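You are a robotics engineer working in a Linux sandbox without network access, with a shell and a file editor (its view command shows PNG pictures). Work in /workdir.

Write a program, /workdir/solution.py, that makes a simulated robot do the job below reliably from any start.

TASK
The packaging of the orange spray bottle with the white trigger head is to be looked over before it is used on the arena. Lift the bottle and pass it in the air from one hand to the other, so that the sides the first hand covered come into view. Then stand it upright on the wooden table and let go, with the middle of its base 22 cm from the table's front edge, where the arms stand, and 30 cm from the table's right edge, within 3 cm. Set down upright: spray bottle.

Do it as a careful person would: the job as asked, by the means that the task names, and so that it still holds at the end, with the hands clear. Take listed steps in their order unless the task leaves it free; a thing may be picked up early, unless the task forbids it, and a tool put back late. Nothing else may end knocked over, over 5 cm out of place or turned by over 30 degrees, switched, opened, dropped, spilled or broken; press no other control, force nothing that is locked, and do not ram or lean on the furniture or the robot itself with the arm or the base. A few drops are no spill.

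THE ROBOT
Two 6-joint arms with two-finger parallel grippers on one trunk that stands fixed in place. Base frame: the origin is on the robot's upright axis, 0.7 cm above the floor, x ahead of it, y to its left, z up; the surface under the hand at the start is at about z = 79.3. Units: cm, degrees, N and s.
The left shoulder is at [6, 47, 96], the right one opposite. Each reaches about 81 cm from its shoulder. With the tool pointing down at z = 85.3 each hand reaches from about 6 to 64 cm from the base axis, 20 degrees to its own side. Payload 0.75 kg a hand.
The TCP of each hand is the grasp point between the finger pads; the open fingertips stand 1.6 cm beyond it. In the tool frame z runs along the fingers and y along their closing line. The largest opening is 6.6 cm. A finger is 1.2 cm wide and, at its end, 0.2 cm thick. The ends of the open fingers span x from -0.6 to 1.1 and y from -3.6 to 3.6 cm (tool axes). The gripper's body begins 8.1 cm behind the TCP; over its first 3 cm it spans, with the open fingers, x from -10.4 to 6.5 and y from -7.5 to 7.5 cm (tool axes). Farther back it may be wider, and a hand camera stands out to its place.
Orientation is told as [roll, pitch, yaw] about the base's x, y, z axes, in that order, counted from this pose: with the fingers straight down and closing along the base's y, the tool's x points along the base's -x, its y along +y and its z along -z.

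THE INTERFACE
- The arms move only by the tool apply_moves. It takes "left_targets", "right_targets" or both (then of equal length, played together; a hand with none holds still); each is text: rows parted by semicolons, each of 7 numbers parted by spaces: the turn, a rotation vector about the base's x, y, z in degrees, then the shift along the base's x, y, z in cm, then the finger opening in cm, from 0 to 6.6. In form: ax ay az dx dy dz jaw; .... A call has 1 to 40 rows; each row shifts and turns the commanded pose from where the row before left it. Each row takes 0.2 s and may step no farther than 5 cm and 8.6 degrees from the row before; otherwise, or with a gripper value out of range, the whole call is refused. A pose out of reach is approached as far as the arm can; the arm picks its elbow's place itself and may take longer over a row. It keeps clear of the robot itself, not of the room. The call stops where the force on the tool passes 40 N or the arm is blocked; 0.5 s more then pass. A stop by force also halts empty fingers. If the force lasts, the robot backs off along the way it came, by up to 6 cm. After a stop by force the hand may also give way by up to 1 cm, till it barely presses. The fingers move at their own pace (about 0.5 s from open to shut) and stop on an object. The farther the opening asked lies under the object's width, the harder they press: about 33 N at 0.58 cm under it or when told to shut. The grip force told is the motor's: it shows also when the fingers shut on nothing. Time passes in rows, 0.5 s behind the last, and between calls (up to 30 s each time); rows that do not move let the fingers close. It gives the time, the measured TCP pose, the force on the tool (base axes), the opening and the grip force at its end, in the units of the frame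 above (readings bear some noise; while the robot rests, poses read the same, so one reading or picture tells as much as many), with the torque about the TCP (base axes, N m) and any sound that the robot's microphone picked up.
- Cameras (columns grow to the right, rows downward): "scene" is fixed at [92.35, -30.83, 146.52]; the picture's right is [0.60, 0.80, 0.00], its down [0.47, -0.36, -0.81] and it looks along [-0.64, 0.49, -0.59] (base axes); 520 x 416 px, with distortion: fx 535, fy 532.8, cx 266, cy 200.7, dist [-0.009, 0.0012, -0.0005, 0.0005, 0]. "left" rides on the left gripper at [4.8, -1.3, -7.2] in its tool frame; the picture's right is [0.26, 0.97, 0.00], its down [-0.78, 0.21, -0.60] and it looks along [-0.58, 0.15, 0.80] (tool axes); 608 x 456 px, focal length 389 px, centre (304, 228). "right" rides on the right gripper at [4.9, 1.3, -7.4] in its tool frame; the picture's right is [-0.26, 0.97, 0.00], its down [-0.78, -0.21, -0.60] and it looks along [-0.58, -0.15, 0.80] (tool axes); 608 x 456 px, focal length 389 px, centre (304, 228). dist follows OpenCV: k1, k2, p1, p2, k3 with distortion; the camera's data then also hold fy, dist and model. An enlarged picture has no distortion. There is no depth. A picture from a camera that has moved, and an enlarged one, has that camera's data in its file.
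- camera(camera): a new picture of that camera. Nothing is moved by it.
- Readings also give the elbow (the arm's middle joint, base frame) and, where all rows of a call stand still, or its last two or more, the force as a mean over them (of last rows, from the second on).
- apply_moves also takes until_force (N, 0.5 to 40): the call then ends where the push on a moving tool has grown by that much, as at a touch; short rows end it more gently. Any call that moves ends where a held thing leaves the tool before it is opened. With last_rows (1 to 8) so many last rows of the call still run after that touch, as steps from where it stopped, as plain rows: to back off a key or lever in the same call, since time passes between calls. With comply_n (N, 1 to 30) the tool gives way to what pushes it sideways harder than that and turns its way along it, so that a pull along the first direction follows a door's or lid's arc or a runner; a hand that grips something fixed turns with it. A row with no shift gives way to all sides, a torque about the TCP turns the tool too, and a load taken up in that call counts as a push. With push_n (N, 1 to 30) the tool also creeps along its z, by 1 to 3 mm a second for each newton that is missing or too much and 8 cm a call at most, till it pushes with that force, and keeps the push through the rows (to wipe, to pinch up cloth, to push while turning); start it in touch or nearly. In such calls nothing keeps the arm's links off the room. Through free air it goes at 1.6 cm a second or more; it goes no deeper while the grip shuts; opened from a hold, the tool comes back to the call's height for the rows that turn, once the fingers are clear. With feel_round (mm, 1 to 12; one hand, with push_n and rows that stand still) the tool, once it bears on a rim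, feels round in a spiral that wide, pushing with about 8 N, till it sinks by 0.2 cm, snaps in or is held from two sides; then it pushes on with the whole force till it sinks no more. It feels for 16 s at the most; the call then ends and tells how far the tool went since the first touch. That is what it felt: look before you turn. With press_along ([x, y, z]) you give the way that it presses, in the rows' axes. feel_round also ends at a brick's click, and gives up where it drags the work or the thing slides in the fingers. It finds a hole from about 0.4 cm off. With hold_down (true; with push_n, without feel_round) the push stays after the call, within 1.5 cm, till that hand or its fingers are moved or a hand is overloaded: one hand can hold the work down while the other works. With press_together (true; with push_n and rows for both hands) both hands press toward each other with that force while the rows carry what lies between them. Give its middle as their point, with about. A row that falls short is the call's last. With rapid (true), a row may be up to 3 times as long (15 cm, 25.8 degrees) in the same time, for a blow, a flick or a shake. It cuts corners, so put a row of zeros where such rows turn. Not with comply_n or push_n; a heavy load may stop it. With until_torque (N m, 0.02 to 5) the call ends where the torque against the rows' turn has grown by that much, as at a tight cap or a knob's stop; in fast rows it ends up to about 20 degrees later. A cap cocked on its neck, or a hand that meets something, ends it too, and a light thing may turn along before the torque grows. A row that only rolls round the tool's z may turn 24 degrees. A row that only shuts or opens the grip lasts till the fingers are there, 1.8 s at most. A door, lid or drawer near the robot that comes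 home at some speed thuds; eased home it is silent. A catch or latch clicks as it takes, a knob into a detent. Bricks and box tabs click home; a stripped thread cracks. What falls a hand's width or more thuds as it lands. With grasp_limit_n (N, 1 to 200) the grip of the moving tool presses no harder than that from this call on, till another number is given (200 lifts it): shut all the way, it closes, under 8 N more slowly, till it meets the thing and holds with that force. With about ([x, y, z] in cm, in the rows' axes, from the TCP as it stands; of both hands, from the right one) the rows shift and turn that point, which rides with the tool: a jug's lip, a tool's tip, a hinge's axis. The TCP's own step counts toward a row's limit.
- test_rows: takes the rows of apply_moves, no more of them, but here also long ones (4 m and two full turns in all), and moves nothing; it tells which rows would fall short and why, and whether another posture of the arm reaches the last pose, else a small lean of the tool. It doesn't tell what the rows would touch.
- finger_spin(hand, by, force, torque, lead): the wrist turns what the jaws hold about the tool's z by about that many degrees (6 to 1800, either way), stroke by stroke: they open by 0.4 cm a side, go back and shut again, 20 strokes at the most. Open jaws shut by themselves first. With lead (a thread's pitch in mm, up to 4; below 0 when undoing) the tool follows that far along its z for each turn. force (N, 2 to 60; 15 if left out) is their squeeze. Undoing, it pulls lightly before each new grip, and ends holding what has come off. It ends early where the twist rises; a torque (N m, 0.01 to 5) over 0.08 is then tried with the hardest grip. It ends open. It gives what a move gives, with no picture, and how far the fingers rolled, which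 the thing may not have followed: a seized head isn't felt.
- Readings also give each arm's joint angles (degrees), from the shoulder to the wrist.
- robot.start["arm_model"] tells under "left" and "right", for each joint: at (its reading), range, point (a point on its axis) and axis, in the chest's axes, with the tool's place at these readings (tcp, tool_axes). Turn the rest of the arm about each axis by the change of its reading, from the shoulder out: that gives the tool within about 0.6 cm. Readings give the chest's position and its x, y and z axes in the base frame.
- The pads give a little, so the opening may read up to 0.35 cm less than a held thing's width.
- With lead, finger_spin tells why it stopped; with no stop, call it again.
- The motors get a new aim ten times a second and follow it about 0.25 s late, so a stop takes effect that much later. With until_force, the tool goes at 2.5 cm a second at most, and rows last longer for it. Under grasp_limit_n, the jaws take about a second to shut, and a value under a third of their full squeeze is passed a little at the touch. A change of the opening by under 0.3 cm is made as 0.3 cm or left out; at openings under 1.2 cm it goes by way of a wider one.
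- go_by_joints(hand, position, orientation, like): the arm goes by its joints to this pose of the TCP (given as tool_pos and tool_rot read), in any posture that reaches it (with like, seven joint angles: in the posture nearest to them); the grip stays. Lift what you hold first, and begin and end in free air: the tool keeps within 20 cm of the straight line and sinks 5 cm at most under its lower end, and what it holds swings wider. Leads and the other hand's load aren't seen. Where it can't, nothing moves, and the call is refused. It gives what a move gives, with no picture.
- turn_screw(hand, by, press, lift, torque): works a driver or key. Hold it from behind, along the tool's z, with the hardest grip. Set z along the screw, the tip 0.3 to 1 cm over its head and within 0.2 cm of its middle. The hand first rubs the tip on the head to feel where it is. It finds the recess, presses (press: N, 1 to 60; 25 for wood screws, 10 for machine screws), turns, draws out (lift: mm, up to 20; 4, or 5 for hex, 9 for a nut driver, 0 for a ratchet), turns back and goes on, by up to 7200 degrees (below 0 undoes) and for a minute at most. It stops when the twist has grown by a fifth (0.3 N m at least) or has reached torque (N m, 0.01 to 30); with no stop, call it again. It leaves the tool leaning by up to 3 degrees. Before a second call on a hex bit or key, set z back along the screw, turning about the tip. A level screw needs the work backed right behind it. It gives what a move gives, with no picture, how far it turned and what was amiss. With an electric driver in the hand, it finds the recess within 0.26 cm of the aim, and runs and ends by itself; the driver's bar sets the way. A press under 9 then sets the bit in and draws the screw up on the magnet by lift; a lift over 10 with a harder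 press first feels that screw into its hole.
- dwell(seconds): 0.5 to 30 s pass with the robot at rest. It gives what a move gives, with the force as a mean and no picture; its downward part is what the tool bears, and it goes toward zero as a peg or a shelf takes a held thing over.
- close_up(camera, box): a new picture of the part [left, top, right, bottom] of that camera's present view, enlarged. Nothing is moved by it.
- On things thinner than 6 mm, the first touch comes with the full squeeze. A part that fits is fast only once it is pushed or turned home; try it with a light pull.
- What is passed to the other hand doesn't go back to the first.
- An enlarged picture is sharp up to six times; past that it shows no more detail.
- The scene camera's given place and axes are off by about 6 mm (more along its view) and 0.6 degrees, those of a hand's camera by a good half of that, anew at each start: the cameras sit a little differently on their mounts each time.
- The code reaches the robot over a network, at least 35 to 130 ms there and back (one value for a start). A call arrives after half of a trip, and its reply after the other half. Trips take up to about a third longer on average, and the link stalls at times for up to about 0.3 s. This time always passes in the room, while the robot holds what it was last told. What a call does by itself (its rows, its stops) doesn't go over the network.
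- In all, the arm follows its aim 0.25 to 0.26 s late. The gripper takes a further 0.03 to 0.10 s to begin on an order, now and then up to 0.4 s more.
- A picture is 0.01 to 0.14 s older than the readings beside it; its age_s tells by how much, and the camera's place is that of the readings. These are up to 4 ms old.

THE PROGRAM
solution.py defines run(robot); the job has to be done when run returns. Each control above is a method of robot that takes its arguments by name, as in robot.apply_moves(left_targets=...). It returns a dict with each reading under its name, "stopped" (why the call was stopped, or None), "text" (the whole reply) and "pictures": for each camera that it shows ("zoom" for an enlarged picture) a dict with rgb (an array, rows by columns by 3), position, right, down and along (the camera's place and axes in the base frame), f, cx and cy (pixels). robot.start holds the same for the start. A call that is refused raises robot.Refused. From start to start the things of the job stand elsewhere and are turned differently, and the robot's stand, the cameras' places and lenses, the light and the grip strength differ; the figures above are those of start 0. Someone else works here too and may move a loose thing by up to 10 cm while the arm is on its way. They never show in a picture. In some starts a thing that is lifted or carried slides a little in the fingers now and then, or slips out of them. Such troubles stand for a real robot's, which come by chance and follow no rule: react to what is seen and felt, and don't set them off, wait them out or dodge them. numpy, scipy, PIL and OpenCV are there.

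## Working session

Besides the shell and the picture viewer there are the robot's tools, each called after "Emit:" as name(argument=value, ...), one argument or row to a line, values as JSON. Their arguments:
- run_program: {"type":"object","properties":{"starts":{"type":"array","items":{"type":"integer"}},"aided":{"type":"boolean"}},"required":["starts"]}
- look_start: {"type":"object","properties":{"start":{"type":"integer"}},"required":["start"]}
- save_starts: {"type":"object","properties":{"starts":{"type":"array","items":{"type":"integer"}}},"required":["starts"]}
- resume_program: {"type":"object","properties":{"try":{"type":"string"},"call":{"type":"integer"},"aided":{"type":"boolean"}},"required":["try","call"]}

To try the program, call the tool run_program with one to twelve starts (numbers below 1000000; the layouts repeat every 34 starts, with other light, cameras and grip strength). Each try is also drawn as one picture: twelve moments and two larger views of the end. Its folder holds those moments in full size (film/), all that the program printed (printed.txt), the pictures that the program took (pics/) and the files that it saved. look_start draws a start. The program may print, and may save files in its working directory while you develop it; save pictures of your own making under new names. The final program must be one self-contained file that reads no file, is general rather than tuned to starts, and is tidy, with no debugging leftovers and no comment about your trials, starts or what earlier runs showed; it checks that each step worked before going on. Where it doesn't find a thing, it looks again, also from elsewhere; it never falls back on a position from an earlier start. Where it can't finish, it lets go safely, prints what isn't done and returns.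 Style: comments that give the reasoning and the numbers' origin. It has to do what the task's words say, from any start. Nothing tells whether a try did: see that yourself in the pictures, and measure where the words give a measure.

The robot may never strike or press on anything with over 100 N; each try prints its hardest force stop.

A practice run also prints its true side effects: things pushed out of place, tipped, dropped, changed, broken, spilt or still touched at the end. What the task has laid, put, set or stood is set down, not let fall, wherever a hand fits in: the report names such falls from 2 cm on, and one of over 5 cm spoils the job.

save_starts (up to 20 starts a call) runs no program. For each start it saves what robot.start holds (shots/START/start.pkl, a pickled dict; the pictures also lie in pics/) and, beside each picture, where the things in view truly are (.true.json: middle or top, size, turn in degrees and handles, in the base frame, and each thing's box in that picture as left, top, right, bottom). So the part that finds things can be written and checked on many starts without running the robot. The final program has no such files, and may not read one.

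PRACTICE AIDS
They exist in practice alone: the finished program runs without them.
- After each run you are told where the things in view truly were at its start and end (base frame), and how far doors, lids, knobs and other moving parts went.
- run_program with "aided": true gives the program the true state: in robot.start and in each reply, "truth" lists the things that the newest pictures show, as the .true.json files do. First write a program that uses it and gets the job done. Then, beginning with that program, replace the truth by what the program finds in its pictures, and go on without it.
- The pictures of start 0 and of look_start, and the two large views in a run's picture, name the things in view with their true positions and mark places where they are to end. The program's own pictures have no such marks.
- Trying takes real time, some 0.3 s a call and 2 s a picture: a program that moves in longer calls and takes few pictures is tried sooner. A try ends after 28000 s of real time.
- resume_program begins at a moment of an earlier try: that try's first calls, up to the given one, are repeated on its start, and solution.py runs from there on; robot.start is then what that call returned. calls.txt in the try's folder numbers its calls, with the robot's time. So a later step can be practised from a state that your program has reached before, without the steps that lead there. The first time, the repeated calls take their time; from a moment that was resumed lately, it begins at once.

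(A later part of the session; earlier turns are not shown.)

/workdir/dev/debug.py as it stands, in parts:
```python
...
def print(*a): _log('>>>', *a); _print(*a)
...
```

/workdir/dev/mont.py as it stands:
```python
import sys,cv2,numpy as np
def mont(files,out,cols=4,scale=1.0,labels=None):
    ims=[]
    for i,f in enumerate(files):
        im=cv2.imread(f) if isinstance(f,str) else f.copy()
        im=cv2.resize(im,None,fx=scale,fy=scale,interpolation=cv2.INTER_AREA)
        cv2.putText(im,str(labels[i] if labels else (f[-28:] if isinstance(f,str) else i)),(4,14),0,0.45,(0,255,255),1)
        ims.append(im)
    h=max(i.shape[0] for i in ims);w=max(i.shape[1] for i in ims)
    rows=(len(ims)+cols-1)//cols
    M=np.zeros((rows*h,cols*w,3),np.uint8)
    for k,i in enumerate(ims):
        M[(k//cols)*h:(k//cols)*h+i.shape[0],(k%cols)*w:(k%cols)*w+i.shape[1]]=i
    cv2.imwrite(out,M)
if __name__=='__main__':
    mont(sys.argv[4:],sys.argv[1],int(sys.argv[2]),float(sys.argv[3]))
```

Emit:
run_program(
  starts=[15,0,10,13],
  aided=true,
)

```text
start 15: the program ran to its end; ended at 140 s after 130 calls; force stops 0; side effects: spray tipped; spray is still touched; spray was dropped, not set down; small spray bottle was let fall 13 cm into its place; picture: runs/011_start15/film.png
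truly, at the start (base frame, cm): small spray bottle middle [36.9, 13.5, 90.8], turned -84.0 degrees; table front strip top [36.6, 38.3, 79.6], turned -84.0 degrees; small spray bottle trigger middle [36.6, 16.5, 97.6], turned to -0.0 degrees (shut 0.0, open 20.0); blue armour brick middle [58.3, 27.9, 83.7], turned 16.0 degrees; white flipper toy robot rear wheels middle [58.7, 28.0, 80.7], turned to -0.0 degrees (shut 0.0, open 360.0); trophy cup middle [60.9, -4.5, 84.8], turned -94.0 degrees; white flipper toy robot middle [62.2, 29.0, 81.5], turned 16.0 degrees; grey scoop of the white robot middle [63.9, 29.4, 82.0], turned to -0.0 degrees (shut 0.0, open 70.0); red score dial middle [63.9, -17.0, 81.3], turned to 0.0 degrees (shut 0.0, open 200.0); blue score dial middle [64.8, -26.1, 81.3], turned to 0.0 degrees (shut 0.0, open 200.0)
truly, at the end (base frame, cm): small spray bottle middle [25.5, 7.3, 83.4], turned -51.0 degrees; table front strip top [36.6, 38.3, 79.6], turned -84.0 degrees; blue armour brick middle [58.3, 27.9, 83.7], turned 16.0 degrees; small spray bottle trigger middle [18.3, 5.3, 84.3], turned to -0.0 degrees (shut 0.0, open 20.0); white flipper toy robot rear wheels middle [58.7, 28.0, 80.7], turned to -0.0 degrees (shut 0.0, open 360.0); white flipper toy robot middle [62.2, 29.0, 81.5], turned 16.0 degrees; trophy cup middle [60.9, -4.5, 84.8], turned -94.0 degrees; blue score dial middle [64.8, -26.1, 81.3], turned to 0.0 degrees (shut 0.0, open 200.0); grey scoop of the white robot middle [63.9, 29.4, 82.0], turned to -0.0 degrees (shut 0.0, open 70.0); white flipper toy robot front wheels middle [62.9, 29.1, 80.7], turned to -0.0 degrees (shut 0.0, open 360.0); red score dial middle [63.9, -17.0, 81.3], turned to 0.0 degrees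 (shut 0.0, open 200.0)
truly, parts that move: small spray bottle trigger turns from 0 (shut) to 20 (open) degrees: -0 at the start, -0 to -0 on the way, -0 at the end; white flipper toy robot rear wheels turns from 0 (shut) to 360 (open) degrees: -0 at the start, -0 to -0 on the way, -0 at the end; grey scoop of the white robot turns from 0 (shut) to 70 (open) degrees: -0 at the start, -0 to -0 on the way, -0 at the end; red score dial turns from 0 (shut) to 200 (open) degrees: 0 at the start, 0 to 0 on the way, 0 at the end; blue score dial turns from 0 (shut) to 200 (open) degrees: 0 at the start, 0 to 0 on the way, 0 at the end; white flipper toy robot front wheels turns from 0 (shut) to 360 (open) degrees: -0 at the start, -0 to -0 on the way, -0 at the end
the bottle slipped out of the left hand
the bottle slipped out of the left hand
no upright bottle is in sight
no upright bottle is in sight
no upright bottle is in sight
no upright bottle is in sight

start 0: the program ran to its end; ended at 313 s after 278 calls; force stops 0; side effects: spray is still touched; picture: runs/011_start0/film.png
truly, at the start (base frame, cm): small spray bottle middle [48.5, 9.0, 90.5], turned -86.0 degrees; table front strip top [38.7, 35.3, 79.3], turned -86.0 degrees; blue armour brick middle [60.4, 61.5, 83.5], turned 29.0 degrees; trophy cup middle [61.5, -8.3, 84.5], turned -96.0 degrees; small spray bottle trigger middle [48.3, 12.1, 97.3], turned to -0.0 degrees (shut 0.0, open 20.0); green flipper toy robot rear wheels middle [60.8, 61.6, 80.4], turned to -0.0 degrees (shut 0.0, open 360.0); red score dial middle [64.1, -20.9, 81.0], turned to 0.0 degrees (shut 0.0, open 200.0); grey flywheel middle [63.8, 80.0, 83.7], turned to 0.0 degrees (shut 0.0, open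 360.0); green flipper toy robot middle [64.0, 63.4, 81.2], turned 29.0 degrees; blue score dial middle [64.6, -30.0, 81.0], turned to 0.0 degrees (shut 0.0, open 200.0); grey scoop of the green robot middle [65.5, 64.2, 81.7], turned to -0.0 degrees (shut 0.0, open 70.0)
truly, at the end (base frame, cm): small spray bottle middle [41.8, 9.2, 98.3], turned -93.0 degrees; table front strip top [38.7, 35.3, 79.3], turned -86.0 degrees; small spray bottle trigger middle [42.0, 12.2, 105.1], turned to -0.0 degrees (shut 0.0, open 20.0); blue armour brick middle [60.0, 24.1, 83.5], turned 14.0 degrees; trophy cup middle [61.5, -8.3, 84.5], turned -96.0 degrees; white flipper toy robot rear wheels middle [60.4, 24.2, 80.4], turned to -0.0 degrees (shut 0.0, open 360.0); white flipper toy robot middle [64.0, 25.1, 81.2], turned 14.0 degrees; grey scoop of the white robot middle [65.6, 25.5, 81.7], turned to -0.0 degrees (shut 0.0, open 70.0); white flipper toy robot front wheels middle [64.7, 25.2, 80.4], turned to -0.0 degrees (shut 0.0, open 360.0); red score dial middle [64.1, -20.9, 81.0], turned to 0.0 degrees (shut 0.0, open 200.0)
truly, parts that move: small spray bottle trigger turns from 0 (shut) to 20 (open) degrees: -0 at the start, -0 to -0 on the way, -0 at the end; green flipper toy robot rear wheels turns from 0 (shut) to 360 (open) degrees: -0 at the start, -0 to -0 on the way, -0 at the end; red score dial turns from 0 (shut) to 200 (open) degrees: 0 at the start, 0 to 0 on the way, 0 at the end; grey flywheel turns from 0 (shut) to 360 (open) degrees: 0 at the start, 0 to 0 on the way, 0 at the end; blue score dial turns from 0 (shut) to 200 (open) degrees: 0 at the start, 0 to 0 on the way, 0 at the end; grey scoop of the green robot turns from 0 (shut) to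 70 (open) degrees: -0 at the start, -0 to -0 on the way, -0 at the end; white flipper toy robot rear wheels turns from 0 (shut) to 360 (open) degrees: -0 at the start, -0 to -0 on the way, -0 at the end; grey scoop of the white robot turns from 0 (shut) to 70 (open) degrees: -0 at the start, -0 to -0 on the way, -0 at the end
the bottle isn't where it was
the bottle isn't where it was
the bottle isn't where it was
the bottle isn't where it was
the bottle isn't where it was
the bottle isn't where it was

start 10: the program ran to its end; ended at 278 s after 263 calls; force stops 0; side effects: spray is still touched; picture: runs/011_start10/film.png
truly, at the start (base frame, cm): small spray bottle middle [42.1, 24.3, 90.3], turned -91.0 degrees; table front strip top [35.5, 31.2, 79.1], turned -91.0 degrees; small spray bottle trigger middle [42.2, 27.3, 97.1], turned to -0.0 degrees (shut 0.0, open 20.0); blue armour brick middle [55.9, 18.4, 83.2], turned 9.0 degrees; trophy cup middle [55.0, -14.0, 84.3], turned -101.0 degrees; white flipper toy robot rear wheels middle [56.3, 18.5, 80.2], turned to -0.0 degrees (shut 0.0, open 360.0); white flipper toy robot middle [60.0, 19.1, 81.0], turned 9.0 degrees; grey scoop of the white robot middle [61.6, 19.4, 81.5], turned to -0.0 degrees (shut 0.0, open 70.0); white flipper toy robot front wheels middle [60.7, 19.2, 80.2], turned to -0.0 degrees (shut 0.0, open 360.0); red score dial middle [56.6, -26.8, 80.8], turned to 0.0 degrees (shut 0.0, open 200.0)
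truly, at the end (base frame, cm): small spray bottle middle [34.3, 9.1, 97.6], turned -92.0 degrees; table front strip top [35.5, 31.2, 79.1], turned -91.0 degrees; small spray bottle trigger middle [34.4, 12.2, 104.4], turned to -0.0 degrees (shut 0.0, open 20.0); blue armour brick middle [55.9, 18.4, 83.2], turned 9.0 degrees; white flipper toy robot rear wheels middle [56.3, 18.5, 80.2], turned to -0.0 degrees (shut 0.0, open 360.0); white flipper toy robot middle [60.0, 19.1, 81.0], turned 9.0 degrees; white flipper toy robot front wheels middle [60.7, 19.2, 80.2], turned to -0.0 degrees (shut 0.0, open 360.0); grey scoop of the white robot middle [61.6, 19.4, 81.5], turned to -0.0 degrees (shut 0.0, open 70.0); trophy cup middle [55.0, -14.0, 84.3], turned -101.0 degrees
truly, parts that move: small spray bottle trigger turns from 0 (shut) to 20 (open) degrees: -0 at the start, -0 to -0 on the way, -0 at the end; white flipper toy robot rear wheels turns from 0 (shut) to 360 (open) degrees: -0 at the start, -0 to -0 on the way, -0 at the end; grey scoop of the white robot turns from 0 (shut) to 70 (open) degrees: -0 at the start, -0 to -0 on the way, -0 at the end; white flipper toy robot front wheels turns from 0 (shut) to 360 (open) degrees: -0 at the start, -0 to -0 on the way, -0 at the end; red score dial turns from 0 (shut) to 200 (open) degrees: 0 at the start, 0 to 0 on the way, 0 at the end; green flipper toy robot rear wheels turns from 0 (shut) to 360 (open) degrees: -0 at the start, -0 to -0 on the way, -0 at the end; blue score dial turns from 0 (shut) to 200 (open) degrees: 0 at the start, 0 to 0 on the way, 0 at the end
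the bottle isn't where it was
the bottle isn't where it was
the bottle isn't where it was
the bottle isn't where it was
the bottle isn't where it was
the bottle isn't where it was

start 13: the program ran to its end; ended at 314 s after 275 calls; force stops 2, the hardest at 40 N; side effects: spray is still touched; picture: runs/011_start13/film.png
truly, at the start (base frame, cm): small spray bottle middle [54.7, 4.4, 91.4], turned -84.0 degrees; table front strip top [42.5, 21.3, 80.2], turned -84.0 degrees; yellow armour brick middle [61.1, 68.2, 84.3], turned -14.0 degrees; small spray bottle trigger middle [54.4, 7.5, 98.2], turned to -0.0 degrees (shut 0.0, open 20.0); grey flywheel middle [65.4, 67.2, 84.6], turned to 0.0 degrees (shut 0.0, open 360.0); red spinner toy robot middle [64.5, 67.4, 82.3], turned -14.0 degrees; thin black rod middle [63.6, 80.3, 80.4], turned -84.0 degrees; green flipper toy robot middle [66.4, 50.6, 82.1], turned 31.0 degrees; grey scoop of the green robot middle [67.8, 51.5, 82.6], turned to -0.0 degrees (shut 0.0, open 70.0); trophy cup middle [67.3, -21.2, 85.4], turned -94.0 degrees
truly, at the end (base frame, cm): small spray bottle middle [44.8, 9.6, 99.3], turned -95.0 degrees; table front strip top [42.5, 21.3, 80.2], turned -84.0 degrees; small spray bottle trigger middle [45.2, 12.7, 106.1], turned to -0.0 degrees (shut 0.0, open 20.0); blue armour brick middle [64.3, 11.2, 84.3], turned 16.0 degrees; white flipper toy robot middle [68.2, 12.3, 82.1], turned 16.0 degrees; grey scoop of the white robot middle [69.8, 12.8, 82.6], turned to -0.0 degrees (shut 0.0, open 70.0); trophy cup middle [67.3, -21.2, 85.4], turned -94.0 degrees; sponge middle [81.7, 16.6, 81.8]
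truly, parts that move: small spray bottle trigger turns from 0 (shut) to 20 (open) degrees: -0 at the start, -0 to -0 on the way, -0 at the end; grey flywheel turns from 0 (shut) to 360 (open) degrees: 0 at the start, 0 to 0 on the way, 0 at the end; grey scoop of the green robot turns from 0 (shut) to 70 (open) degrees: -0 at the start, -0 to -0 on the way, -0 at the end; red score dial turns from 0 (shut) to 200 (open) degrees: 0 at the start, 0 to 0 on the way, 0 at the end; blue score dial turns from 0 (shut) to 200 (open) degrees: 0 at the start, 0 to 0 on the way, 0 at the end; grey scoop of the white robot turns from 0 (shut) to 70 (open) degrees: -0 at the start, -0 to -0 on the way, -0 at the end; white flipper toy robot rear wheels turns from 0 (shut) to 360 (open) degrees: -0 at the start, -0 to -0 on the way, -0 at the end; white flipper toy robot front wheels turns from 0 (shut) to 360 (open) degrees: -0 at the start, -0 to -0 on the way, -0 at the end
the bottle isn't where it was
the bottle isn't where it was
the bottle isn't where it was
the bottle isn't where it was
the bottle isn't where it was
the bottle isn't where it was
```

```bash
cd /workdir && tail -n +17 runs/011_start15/log.txt | cut -c1-190 | head -44; for s in 0 10 13; do grep -B4 -m1 '>>>' runs/011_start$s/log.txt | grep look | cut -c1-190; done; grep 'stopped' runs/011_start13/log.txt;  python3 dev/mont.py /tmp/a.png 3 0.7 $(for s in 0 10 13; do n=$(grep -m1 BAD runs/011_start$s/log.txt | awk '{printf "%03d",$2}'); ls runs/011_start$s/fit_$n*; done)
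```

```text
  look 21 scene  212 0.94 0.89 mid [34.9 13.3 92.5] foot 81.3 yaw 95 tilt [0.1 0.4] tcp  | TRUE mid [37.  12.7 90.8] foot 79.6 yaw 96 tilt 0
#22 29s l 4 [-4.  -5.8  1.3] -> [ 34.5  20.  114.2] F [14. -2.  5.] w 6.6 0.1 
  look 23 left  161 0.86 0.77 mid [36.5 12.8 91.7] foot 80.4 yaw 96 tilt [-0.  -0.1] tcp [ 7.5  1.6 34.1] | TRUE mid [37.  12.7 90.8] foot 79.6 yaw 96 tilt 0
#24 31s l 6 [ 1.9 -4.6 -8.4] -> [ 36.   15.5 106.8] F [3. 2. 6.] w 6.6 0.1 
#25 32s l 2 [ 0.4 -0.1 -1. ] -> [ 36.2  15.4 105.5] F [-5. -0.  2.] w 6.6 0.0 
  look 26 left  176 0.91 0.92 mid [36.5 12.7 91.4] foot 80.2 yaw 96 tilt [-0.1 -0.4] tcp [ 2.8  0.1 25.8] | TRUE mid [37.  12.7 90.8] foot 79.6 yaw 96 tilt 0
#27 34s l 6 [ 0.3 -2.5 -5.5] -> [ 36.8  12.9 100.3] F [3. 0. 7.] w 6.6 0.0 
#28 35s l 2 [-0.3 -0.  -0.3] -> [36.6 12.9 99.8] F [ 3. -0.  5.] w 6.6 0.0 
  look 29 left  160 0.73 0.94 mid [36.4 12.6 91.1] foot 79.9 yaw 96 tilt [ 0.3 -0.5] tcp [ 0.4 -0.2 20.4] | TRUE mid [37.  12.7 90.8] foot 79.6 yaw 96 tilt 0
#30 37s l 3 [0. 0. 0.] -> [36.5 12.8 99.8] F [ 2. -1.  5.] w 2.38 32.7 
  look 31 left  45 0.90 0.93 mid [36.6 12.5 91. ] foot 79.8 yaw 97 tilt [ 0.6 -0.5] tcp [ 0.4 -0.  20.5] | TRUE mid [37.1 12.7 90.8] foot 79.6 yaw 96 tilt 0
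#32 40s l 9 [ 0.2 -0.   7.6] -> [ 36.8  12.8 105.4] F [-1.  0. -2.] w 0.0 25.2 stopped in row 8 (left hand): the held thing left the tool; the commanded p
>>> the bottle slipped out of the left hand
#33 42s r 7 [ 0.4 -6.9  3.4] -> [ 40.7 -26.9 105.5] F [ 0.  3. -8.] w 6.6 0.1 
#34 43s r 5 [-0.3 -4.9 10.6] -> [ 40.9 -31.9 116. ] F [ 0.  2. -7.] w 6.6 0.1 
#35 45s l 3 [0. 0. 0.] -> [ 36.7  12.8 105.4] F [-1.  0.  0.] w 6.56 0.1 
#36 47s l 7 [-0.5  6.3  5.1] -> [ 36.5  19.  109.7] F [ 0. -3. -8.] w 6.56 0.1 
#37 48s l 3 [-0.4  4.5  3.9] -> [ 36.3  23.5 113.6] F [-1. -2. -9.] w 6.56 0.0 
  look 38 scene  188 0.84 0.84 mid [34.  14.  92.5] foot 81.3 yaw 98 tilt [0.1 0.3] tcp  | TRUE mid [36.1 13.4 90.8] foot 79.6 yaw 98 tilt 0
#39 50s l 3 [-3.1 -0.9  0.2] -> [ 33.4  22.7 114.5] F [13. -0.  5.] w 6.56 0.1 
  look 40 left  178 0.90 0.84 mid [35.5 13.8 91.7] foot 80.5 yaw 98 tilt [-0.3 -0.3] tcp [ 9.1  1.1 34.6] | TRUE mid [36.1 13.4 90.8] foot 79.6 yaw 98 tilt 0
#41 52s l 6 [ 1.7 -5.4 -8.9] -> [ 34.5  17.2 106.5] F [3. 2. 5.] w 6.56 0.1 
#42 53s l 2 [ 0.5  0.  -0.8] -> [ 34.9  17.2 105.2] F [-7. -0.  1.] w 6.56 0.1 
  look 43 left  199 0.95 0.91 mid [35.5 13.6 91.3] foot 80.1 yaw 98 tilt [-0.2 -0.3] tcp [ 3.7  0.1 25.8] | TRUE mid [36.1 13.4 90.8] foot 79.6 yaw 98 tilt 0
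#44 55s l 6 [ 0.4 -3.5 -5.5] -> [35.5 13.9 99.9] F [2. 2. 4.] w 6.56 0.1 
#45 56s l 2 [-0.2 -0.2 -0.2] -> [35.3 13.7 99.8] F [ 4. -0.  4.] w 6.56 0.1 
  look 46 left  166 0.81 0.90 mid [35.5 13.3 91.1] foot 79.9 yaw 98 tilt [-1.  -0.5] tcp [ 0.4 -0.1 20.6] | TRUE mid [36.1 13.4 90.8] foot 79.6 yaw 98 tilt 0
#47 57s l 2 [-0.1 -0.2 -0.3] -> [35.3 13.6 99.4] F [ 2. -1.  6.] w 6.56 0.1 
#48 59s l 3 [0. 0. 0.] -> [35.2 13.5 99.3] F [ 2. -0.  6.] w 2.38 33.0 
  look 49 left  49 0.83 0.90 mid [35.5 13.3 91.1] foot 79.8 yaw 98 tilt [-0.4 -0.1] tcp [ 0.3  0.1 20.1] | TRUE mid [36.1 13.3 90.8] foot 79.6 yaw 98 tilt 0
#50 61s l 9 [0.2 0.  7.6] -> [ 35.5  13.4 104.4] F [  2.   0. -15.] w 2.38 33.3 
#51 63s l 4 [-0.   0.1  2.5] -> [ 35.3  13.5 107.8] F [-3.  1. -2.] w 0.0 24.5 stopped in row 4 (left hand): the held thing left the tool; the commanded p
>>> the bottle slipped out of the left hand
#52 65s l 3 [0. 0. 0.] -> [ 35.3  13.5 107.8] F [-1. -0.  1.] w 6.56 0.0 
#53 67s l 7 [-1.   6.8  3.6] -> [ 34.8  20.1 111.3] F [10. -6. -1.] w 6.56 0.1 
#54 68s l 3 [-0.7  4.8  3. ] -> [ 34.   25.  113.9] F [ 2. -2. -8.] w 6.56 0.0 
  look 55 scene BAD 33 0.18 0.52 mid [58.9 -4.  91.3] foot 80.1 yaw 4 tilt [-0.   0.1] tcp  | TRUE mid [25.9  6.7 83.4] foot 79.2 yaw 129 tilt 84
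  look 56 left BAD 65 0.30 0.65 mid [59.8 -3.4 91.2] foot 80.0 yaw 33 tilt [ 0.1 -0.4] tcp [-6.2 38.  34.7] | TRUE mid [25.9  6.7 83.4] foot 79.2 yaw 129 tilt 84
  look 57 right BAD 21 0.10 0.33 mid [26.5  9.8 91.5] foot 80.3 yaw 96 tilt [ 0.1 -0.1] tcp [-41.4  -9.   33.9] | TRUE mid [25.9  6.7 83.4] foot 79.2 yaw 129 tilt 84
#58 72s l 5 [ 2.4 11.1  1.6] -> [ 36.1  36.1 116.3] F [-10.  -5.  -7.] w 6.56 0.0 
  look 59 scene BAD 31 0.18 0.50 mid [60.1 -4.3 91.4] foot 80.1 yaw -43 tilt [ 0.7 -0.1] tcp  | TRUE mid [25.9  6.7 83.4] foot 79.2 yaw 129 tilt 84
  look 60 left BAD 40 0.53 0.80 mid [62.1 -7.3 91.4] foot 80.2 yaw 94 tilt [-0.1  0.3] tcp [44.9 23.6 36.6] | TRUE mid [25.9  6.7 83.4] foot 79.2 yaw 129 tilt 84
  look 61 right BAD 29 0.10 0.28 mid [27.5  8.7 91.4] foot 80.2 yaw 1 tilt [ 0.1 -0.2] tcp [ 11.4 -39.4  33.9] | TRUE mid [25.9  6.7 83.4] foot 79.2 yaw 129 tilt 84
#62 76s l 6 [10.5  9.8 -0.8] -> [ 46.5  46.  115.4] F [-15.  -8.  -7.] w 6.56 0.1 
  look 44 right BAD 113 0.78 0.38 mid [40.9  8.2 98.2] foot 86.9 yaw 87 tilt [-0.3  1. ] tcp [ 0.3 -0.1 15.4] | TRUE mid [41.2  8.4 98.2] foot 86.9 yaw 87 tilt 1
  look 40 right  125 0.67 0.68 mid [33.8  7.7 98.4] foot 87.2 yaw 88 tilt [-0.7 -2.3] tcp [-5.9 -0.  16.8] | TRUE mid [34.   8.4 98.3] foot 86.9 yaw 87 tilt 2
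  look 42 right BAD 80 0.52 0.36 mid [33.8  7.8 98.4] foot 87.2 yaw 88 tilt [-0.4 -2.5] tcp [ 0.3  0.1 15. ] | TRUE mid [34.   8.4 98.3] foot 86.9 yaw 87 tilt 2
  look 41 right  144 0.77 0.74 mid [45.1  7.9 99.5] foot 88.3 yaw 88 tilt [-5.6 -1.3] tcp [-6.  -0.  16.5] | TRUE mid [45.1  7.9 99. ] foot 87.3 yaw 88 tilt 6
  look 43 right BAD 79 0.53 0.37 mid [45.1  8.  99.5] foot 88.3 yaw 88 tilt [-5.6 -1.5] tcp [ 0.2 -0.  15.1] | TRUE mid [45.1  7.9 99. ] foot 87.3 yaw 88 tilt 6
#33 42s l 9 [-10.2   5.4   1.3] -> [ 54.9   4.2 105.2] F [-25.  14.  -9.] w 2.37 32.5 stopped in row 3 (left hand): the force on the tool passed its limit at 40 
#34 44s l 16 [-9.6  5.   3.1] -> [ 53.8   4.6 101.5] F [-25.  12.  -8.] w 2.37 33.2 stopped in row 6 (left hand): the force on the tool passed its limit at 40 
```

View /tmp/a.png

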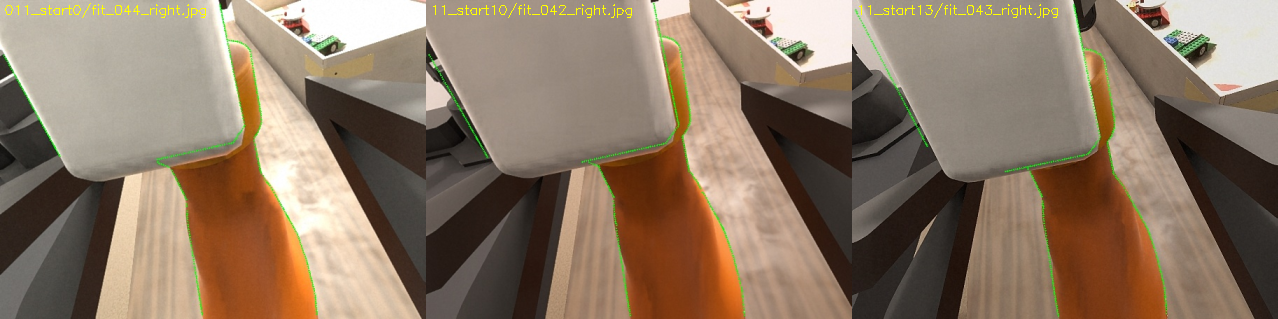

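View /workdir/runs/011_start15/film.png

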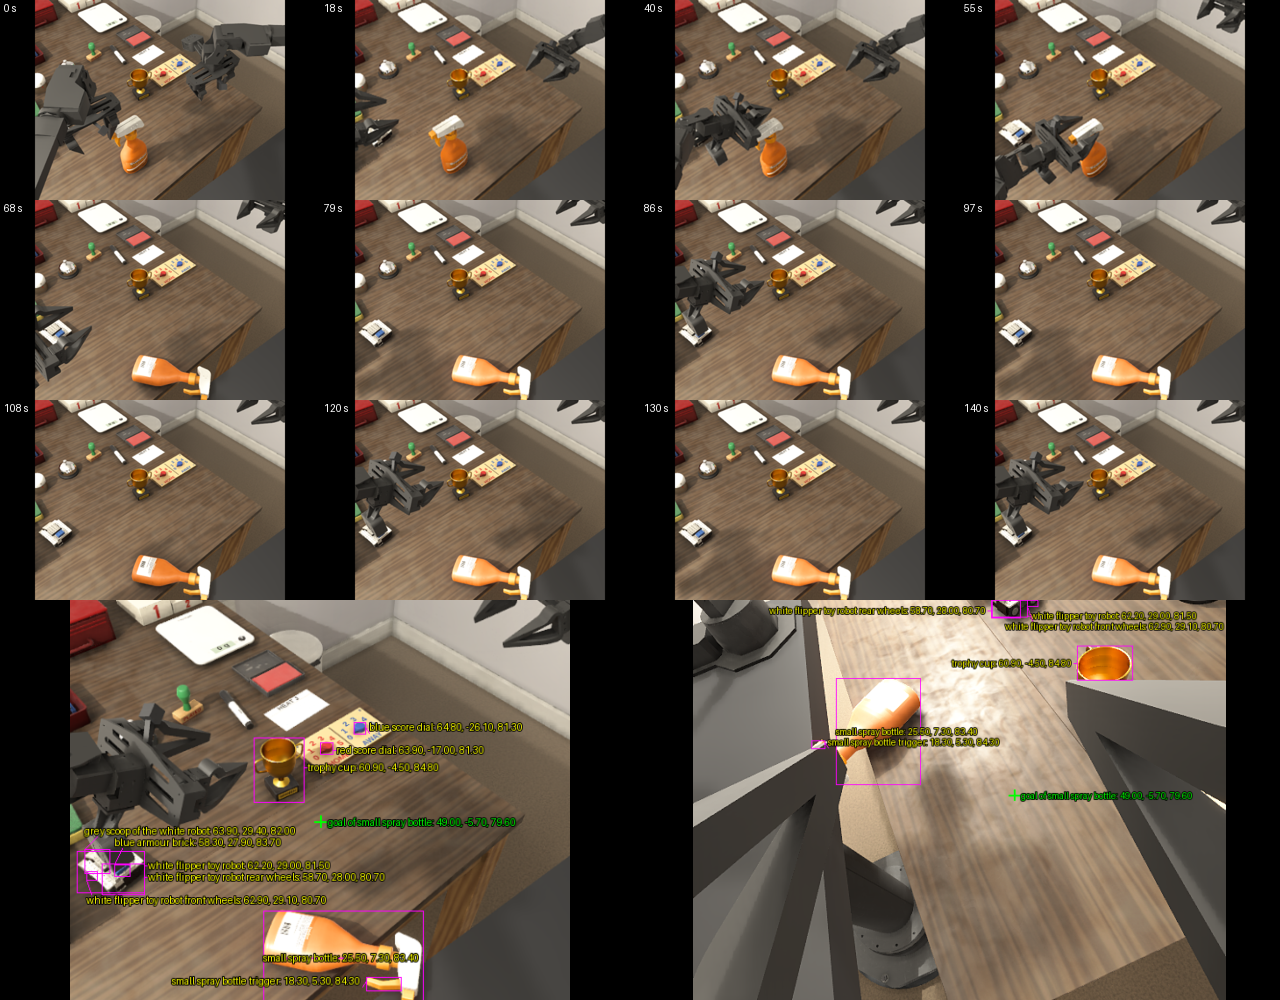

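```bash
cd /workdir && sed -n 24,40p runs/011_start13/log.txt | cut -c1-170; for s in 0 10 13; do echo $s; grep 'look .* left' runs/011_start$s/log.txt | sed 's/.*left \(.*\) mid.*tcp \(.*\) |.*foot \(.*\) yaw.*/\2 \3/' | head -14 | tr '\n' ';'; done; cat > solution.py <<'E'
import numpy as np
def run(robot):
    def show(o):
        b=[t for t in robot.camera(camera='left')['truth'] if t['name']=='small spray bottle']
        print(o['time_s'],o['left_tool_pos'][2],o['left_gripper_width'],o['left_finger_force'],o['left_contact_force'][2],b and (b[0]['foot_top_z'],b[0]['tilt']),o['stopped'])
    for k in range(5): show(robot.apply_moves(left_targets='0 0 0 0 0 0.4 0;0 0 0 0 0 0.4 0'))
    for k in range(4): show(robot.dwell(seconds=2))
E
```

```text
#28 36s l 3 [0. 0. 0.] -> [ 55.2   4.1 100.7] F [-9.  5.  1.] w 2.37 33.2 
  look 29 left  60 0.94 0.93 mid [54.6  4.  91.7] foot 80.5 yaw 97 tilt [3.8 2. ] tcp [ 0.6  0.2 20.3] | TRUE mid [54.9  3.6 91.4] foot 80.2 yaw 96 tilt 0
#30 39s l 9 [-0.  -0.   7.5] -> [ 55.5   3.9 105.6] F [-19.  10. -12.] w 2.37 33.0 
#31 41s l 4 [-0.4  0.1  2.6] -> [ 55.4   3.8 107. ] F [ -2.  -0. -12.] w 2.37 33.0 
  look 32 left  64 0.97 0.92 mid [54.7  4.1 98.1] foot 86.9 yaw 95 tilt [6.3 3.6] tcp [ 0.6  0.2 20.3] | TRUE mid [55.1  3.6 97.7] foot 86.3 yaw 96 tilt 2
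#33 42s l 9 [-10.2   5.4   1.3] -> [ 54.9   4.2 105.2] F [-25.  14.  -9.] w 2.37 32.5 stopped in row 3 (left hand): the force on the tool passed its limit at 40 
#34 44s l 16 [-9.6  5.   3.1] -> [ 53.8   4.6 101.5] F [-25.  12.  -8.] w 2.37 33.2 stopped in row 6 (left hand): the force on the tool passed its limit at 40 
#35 51s l 31 [-8.5  4.6  6.7] -> [ 45.9   8.7 106.9] F [ 21. -11.  -6.] w 2.37 32.8 
#36 52s l 3 [-0.7  0.5  1.4] -> [ 45.2   9.2 108.4] F [ 22. -10.  -5.] w 2.37 33.2 
  look 37 left  57 0.90 0.89 mid [44.8  8.7 99.4] foot 88.1 yaw 87 tilt [ 0.7 -0. ] tcp [ 0.6  0.2 20.2] | TRUE mid [45.1  7.9 99. ] foot 87.3 yaw 88 tilt 6
#38 54s r 7 [ 4.  15.6  5.6] -> [ 44.1  -4.5 108.4] F [-14. -10.  -1.] w 6.6 0.1 
  look 39 right  177 0.81 0.82 mid [45.1  7.7 99.5] foot 88.3 yaw 88 tilt [-4.9 -1.3] tcp [-12.6   0.5  18.7] | TRUE mid [45.1  7.9 99. ] foot 87.3 yaw 88 tilt 6
#40 56s r 5 [ 0.7  6.7 -2.7] -> [ 44.8   2.1 105.6] F [-14. -13.  -1.] w 6.6 0.0 
  look 41 right  144 0.77 0.74 mid [45.1  7.9 99.5] foot 88.3 yaw 88 tilt [-5.6 -1.3] tcp [-6.  -0.  16.5] | TRUE mid [45.1  7.9 99. ] foot 87.3 yaw 88 tilt 6
#42 58s r 6 [ 0.2  6.1 -2.1] -> [ 45.1   8.2 103.5] F [-17. -16.   0.] w 6.6 0.1 
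  look 43 right BAD 79 0.53 0.37 mid [45.1  8.  99.5] foot 88.3 yaw 88 tilt [-5.6 -1.5] tcp [ 0.2 -0.  15.1] | TRUE mid [45.1  7.9 99. ] foot 87.3 yaw 88 tilt 6
>>> the bottle isn't where it was
0
[ 3.2 -0.1 33.9] 79.3;[ 2.  -0.  26.1] 79.3;[ 0.2  0.1 20.6] 79.3;[ 0.3 -0.3 20.6] 79.3;[ 0.3 -0.3 20.6] 86.8;[ 0.3 -0.3 20.6] 86.9;[ 0.3 -0.3 20.5] 84.3;[ 0.3 -0.3 20.6] 82.1;[ 0.3 -0.3 20.6] 79.3;[ 2.8 -0.7 33.7] 79.3;[ 2.2 -0.1 26.3] 79.3;[ 0.4 -0.1 20.6] 79.3;[ 0.2 -0.2 20.4] 79.3;[ 0.2 -0.2 20.4] 86.8;10
[ 5.   0.4 34.3] 79.1;[ 2.2 -0.2 26.5] 79.1;[ 0.4 -0.  20.7] 79.1;[ 0.3  0.2 20.2] 79.1;[ 0.2  0.2 20.2] 86.5;[ 0.2  0.2 20.2] 86.9;[ 0.2  0.2 20.1] 84.1;[ 0.2  0.2 20.2] 81.5;[ 0.2  0.2 20.1] 79.0;[ 4.8 -0.3 34.7] 79.1;[ 1.9  0.1 26.2] 79.1;[ 0.4  0.  20.5] 79.1;[ 0.2  0.2 20.3] 79.1;[ 0.2  0.2 20.3] 86.5;13
[ 8.3 -0.3 33.6] 80.2;[ 3.1  0.1 26.7] 80.2;[ 0.3  0.1 20.5] 80.2;[ 0.6  0.2 20.3] 80.2;[ 0.6  0.2 20.3] 86.3;[ 0.6  0.2 20.2] 87.3;[ 0.5  0.3 20.2] 84.3;[ 0.6  0.2 20.2] 82.4;[ 0.5  0.2 20.1] 79.8;[ 5.9 -0.5 34. ] 80.2;[ 2.1 -0.  26.2] 80.2;[ 0.2  0.1 20.8] 80.2;[ 0.3  0.2 20.2] 80.1;[ 0.3  0.2 20.2] 86.9;
```

Emit:
resume_program(
  try="011_start15",
  call=49,
  aided=true,
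)

```text
start 15: the program ran to its end; ended at 75 s after 18 calls; force stops 0; side effects: spray is still touched; picture: runs/012_start15/film.png
truly, at the start (base frame, cm): small spray bottle middle [36.9, 13.5, 90.8], turned -84.0 degrees; table front strip top [36.6, 38.3, 79.6], turned -84.0 degrees; small spray bottle trigger middle [36.6, 16.5, 97.6], turned to -0.0 degrees (shut 0.0, open 20.0); blue armour brick middle [58.3, 27.9, 83.7], turned 16.0 degrees; white flipper toy robot rear wheels middle [58.7, 28.0, 80.7], turned to -0.0 degrees (shut 0.0, open 360.0); trophy cup middle [60.9, -4.5, 84.8], turned -94.0 degrees; white flipper toy robot middle [62.2, 29.0, 81.5], turned 16.0 degrees; grey scoop of the white robot middle [63.9, 29.4, 82.0], turned to -0.0 degrees (shut 0.0, open 70.0); red score dial middle [63.9, -17.0, 81.3], turned to 0.0 degrees (shut 0.0, open 200.0); blue score dial middle [64.8, -26.1, 81.3], turned to 0.0 degrees (shut 0.0, open 200.0)
truly, at the end (base frame, cm): small spray bottle middle [35.4, 14.3, 92.3], turned -82.0 degrees; table front strip top [36.6, 38.3, 79.6], turned -84.0 degrees; small spray bottle trigger middle [35.2, 17.2, 99.2], turned to -0.0 degrees (shut 0.0, open 20.0); blue armour brick middle [58.3, 27.9, 83.7], turned 16.0 degrees; white flipper toy robot rear wheels middle [58.7, 28.0, 80.7], turned to -0.0 degrees (shut 0.0, open 360.0); white flipper toy robot middle [62.2, 29.0, 81.5], turned 16.0 degrees; trophy cup middle [60.9, -4.5, 84.8], turned -94.0 degrees; white flipper toy robot front wheels middle [62.9, 29.1, 80.7], turned to -0.0 degrees (shut 0.0, open 360.0); grey scoop of the white robot middle [63.9, 29.4, 82.0], turned to -0.0 degrees (shut 0.0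, open 70.0); blue score dial middle [64.8, -26.1, 81.3], turned to 0.0 degrees (shut 0.0, open 200.0); red score dial middle [63.9, -17.0, 81.3], turned to 0.0 degrees (shut 0.0, open 200.0)
truly, parts that move: small spray bottle trigger turns from 0 (shut) to 20 (open) degrees: -0 at the start, -0 to -0 on the way, -0 at the end; white flipper toy robot rear wheels turns from 0 (shut) to 360 (open) degrees: -0 at the start, -0 to -0 on the way, -0 at the end; grey scoop of the white robot turns from 0 (shut) to 70 (open) degrees: -0 at the start, -0 to -0 on the way, -0 at the end; red score dial turns from 0 (shut) to 200 (open) degrees: 0 at the start, 0 to 0 on the way, 0 at the end; blue score dial turns from 0 (shut) to 200 (open) degrees: 0 at the start, 0 to 0 on the way, 0 at the end; white flipper toy robot front wheels turns from 0 (shut) to 360 (open) degrees: -0 at the start, -0 to -0 on the way, -0 at the end
59.8 99.34 2.38 33.4 -5.4 ([79.6, 102.0], 0) None
60.9 99.38 2.38 33.5 -10.9 ([79.6, 102.1], 0) None
61.9 99.46 2.38 32.8 -15.5 ([79.5, 102.3], 2) None
63.0 100.2 2.38 32.3 -17.3 ([80.2, 103.0], 2) None
64.1 100.98 2.38 33.0 -14.8 ([80.9, 103.7], 2) None
66.8 100.97 2.38 33.2 -16.7 ([80.9, 103.7], 2) None
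69.4 100.98 2.38 33.3 -16.5 ([80.9, 103.7], 2) None
72.1 100.98 2.38 32.6 -16.7 ([80.9, 103.7], 2) None
74.8 100.98 2.38 32.4 -15.9 ([80.9, 103.7], 2) None
```

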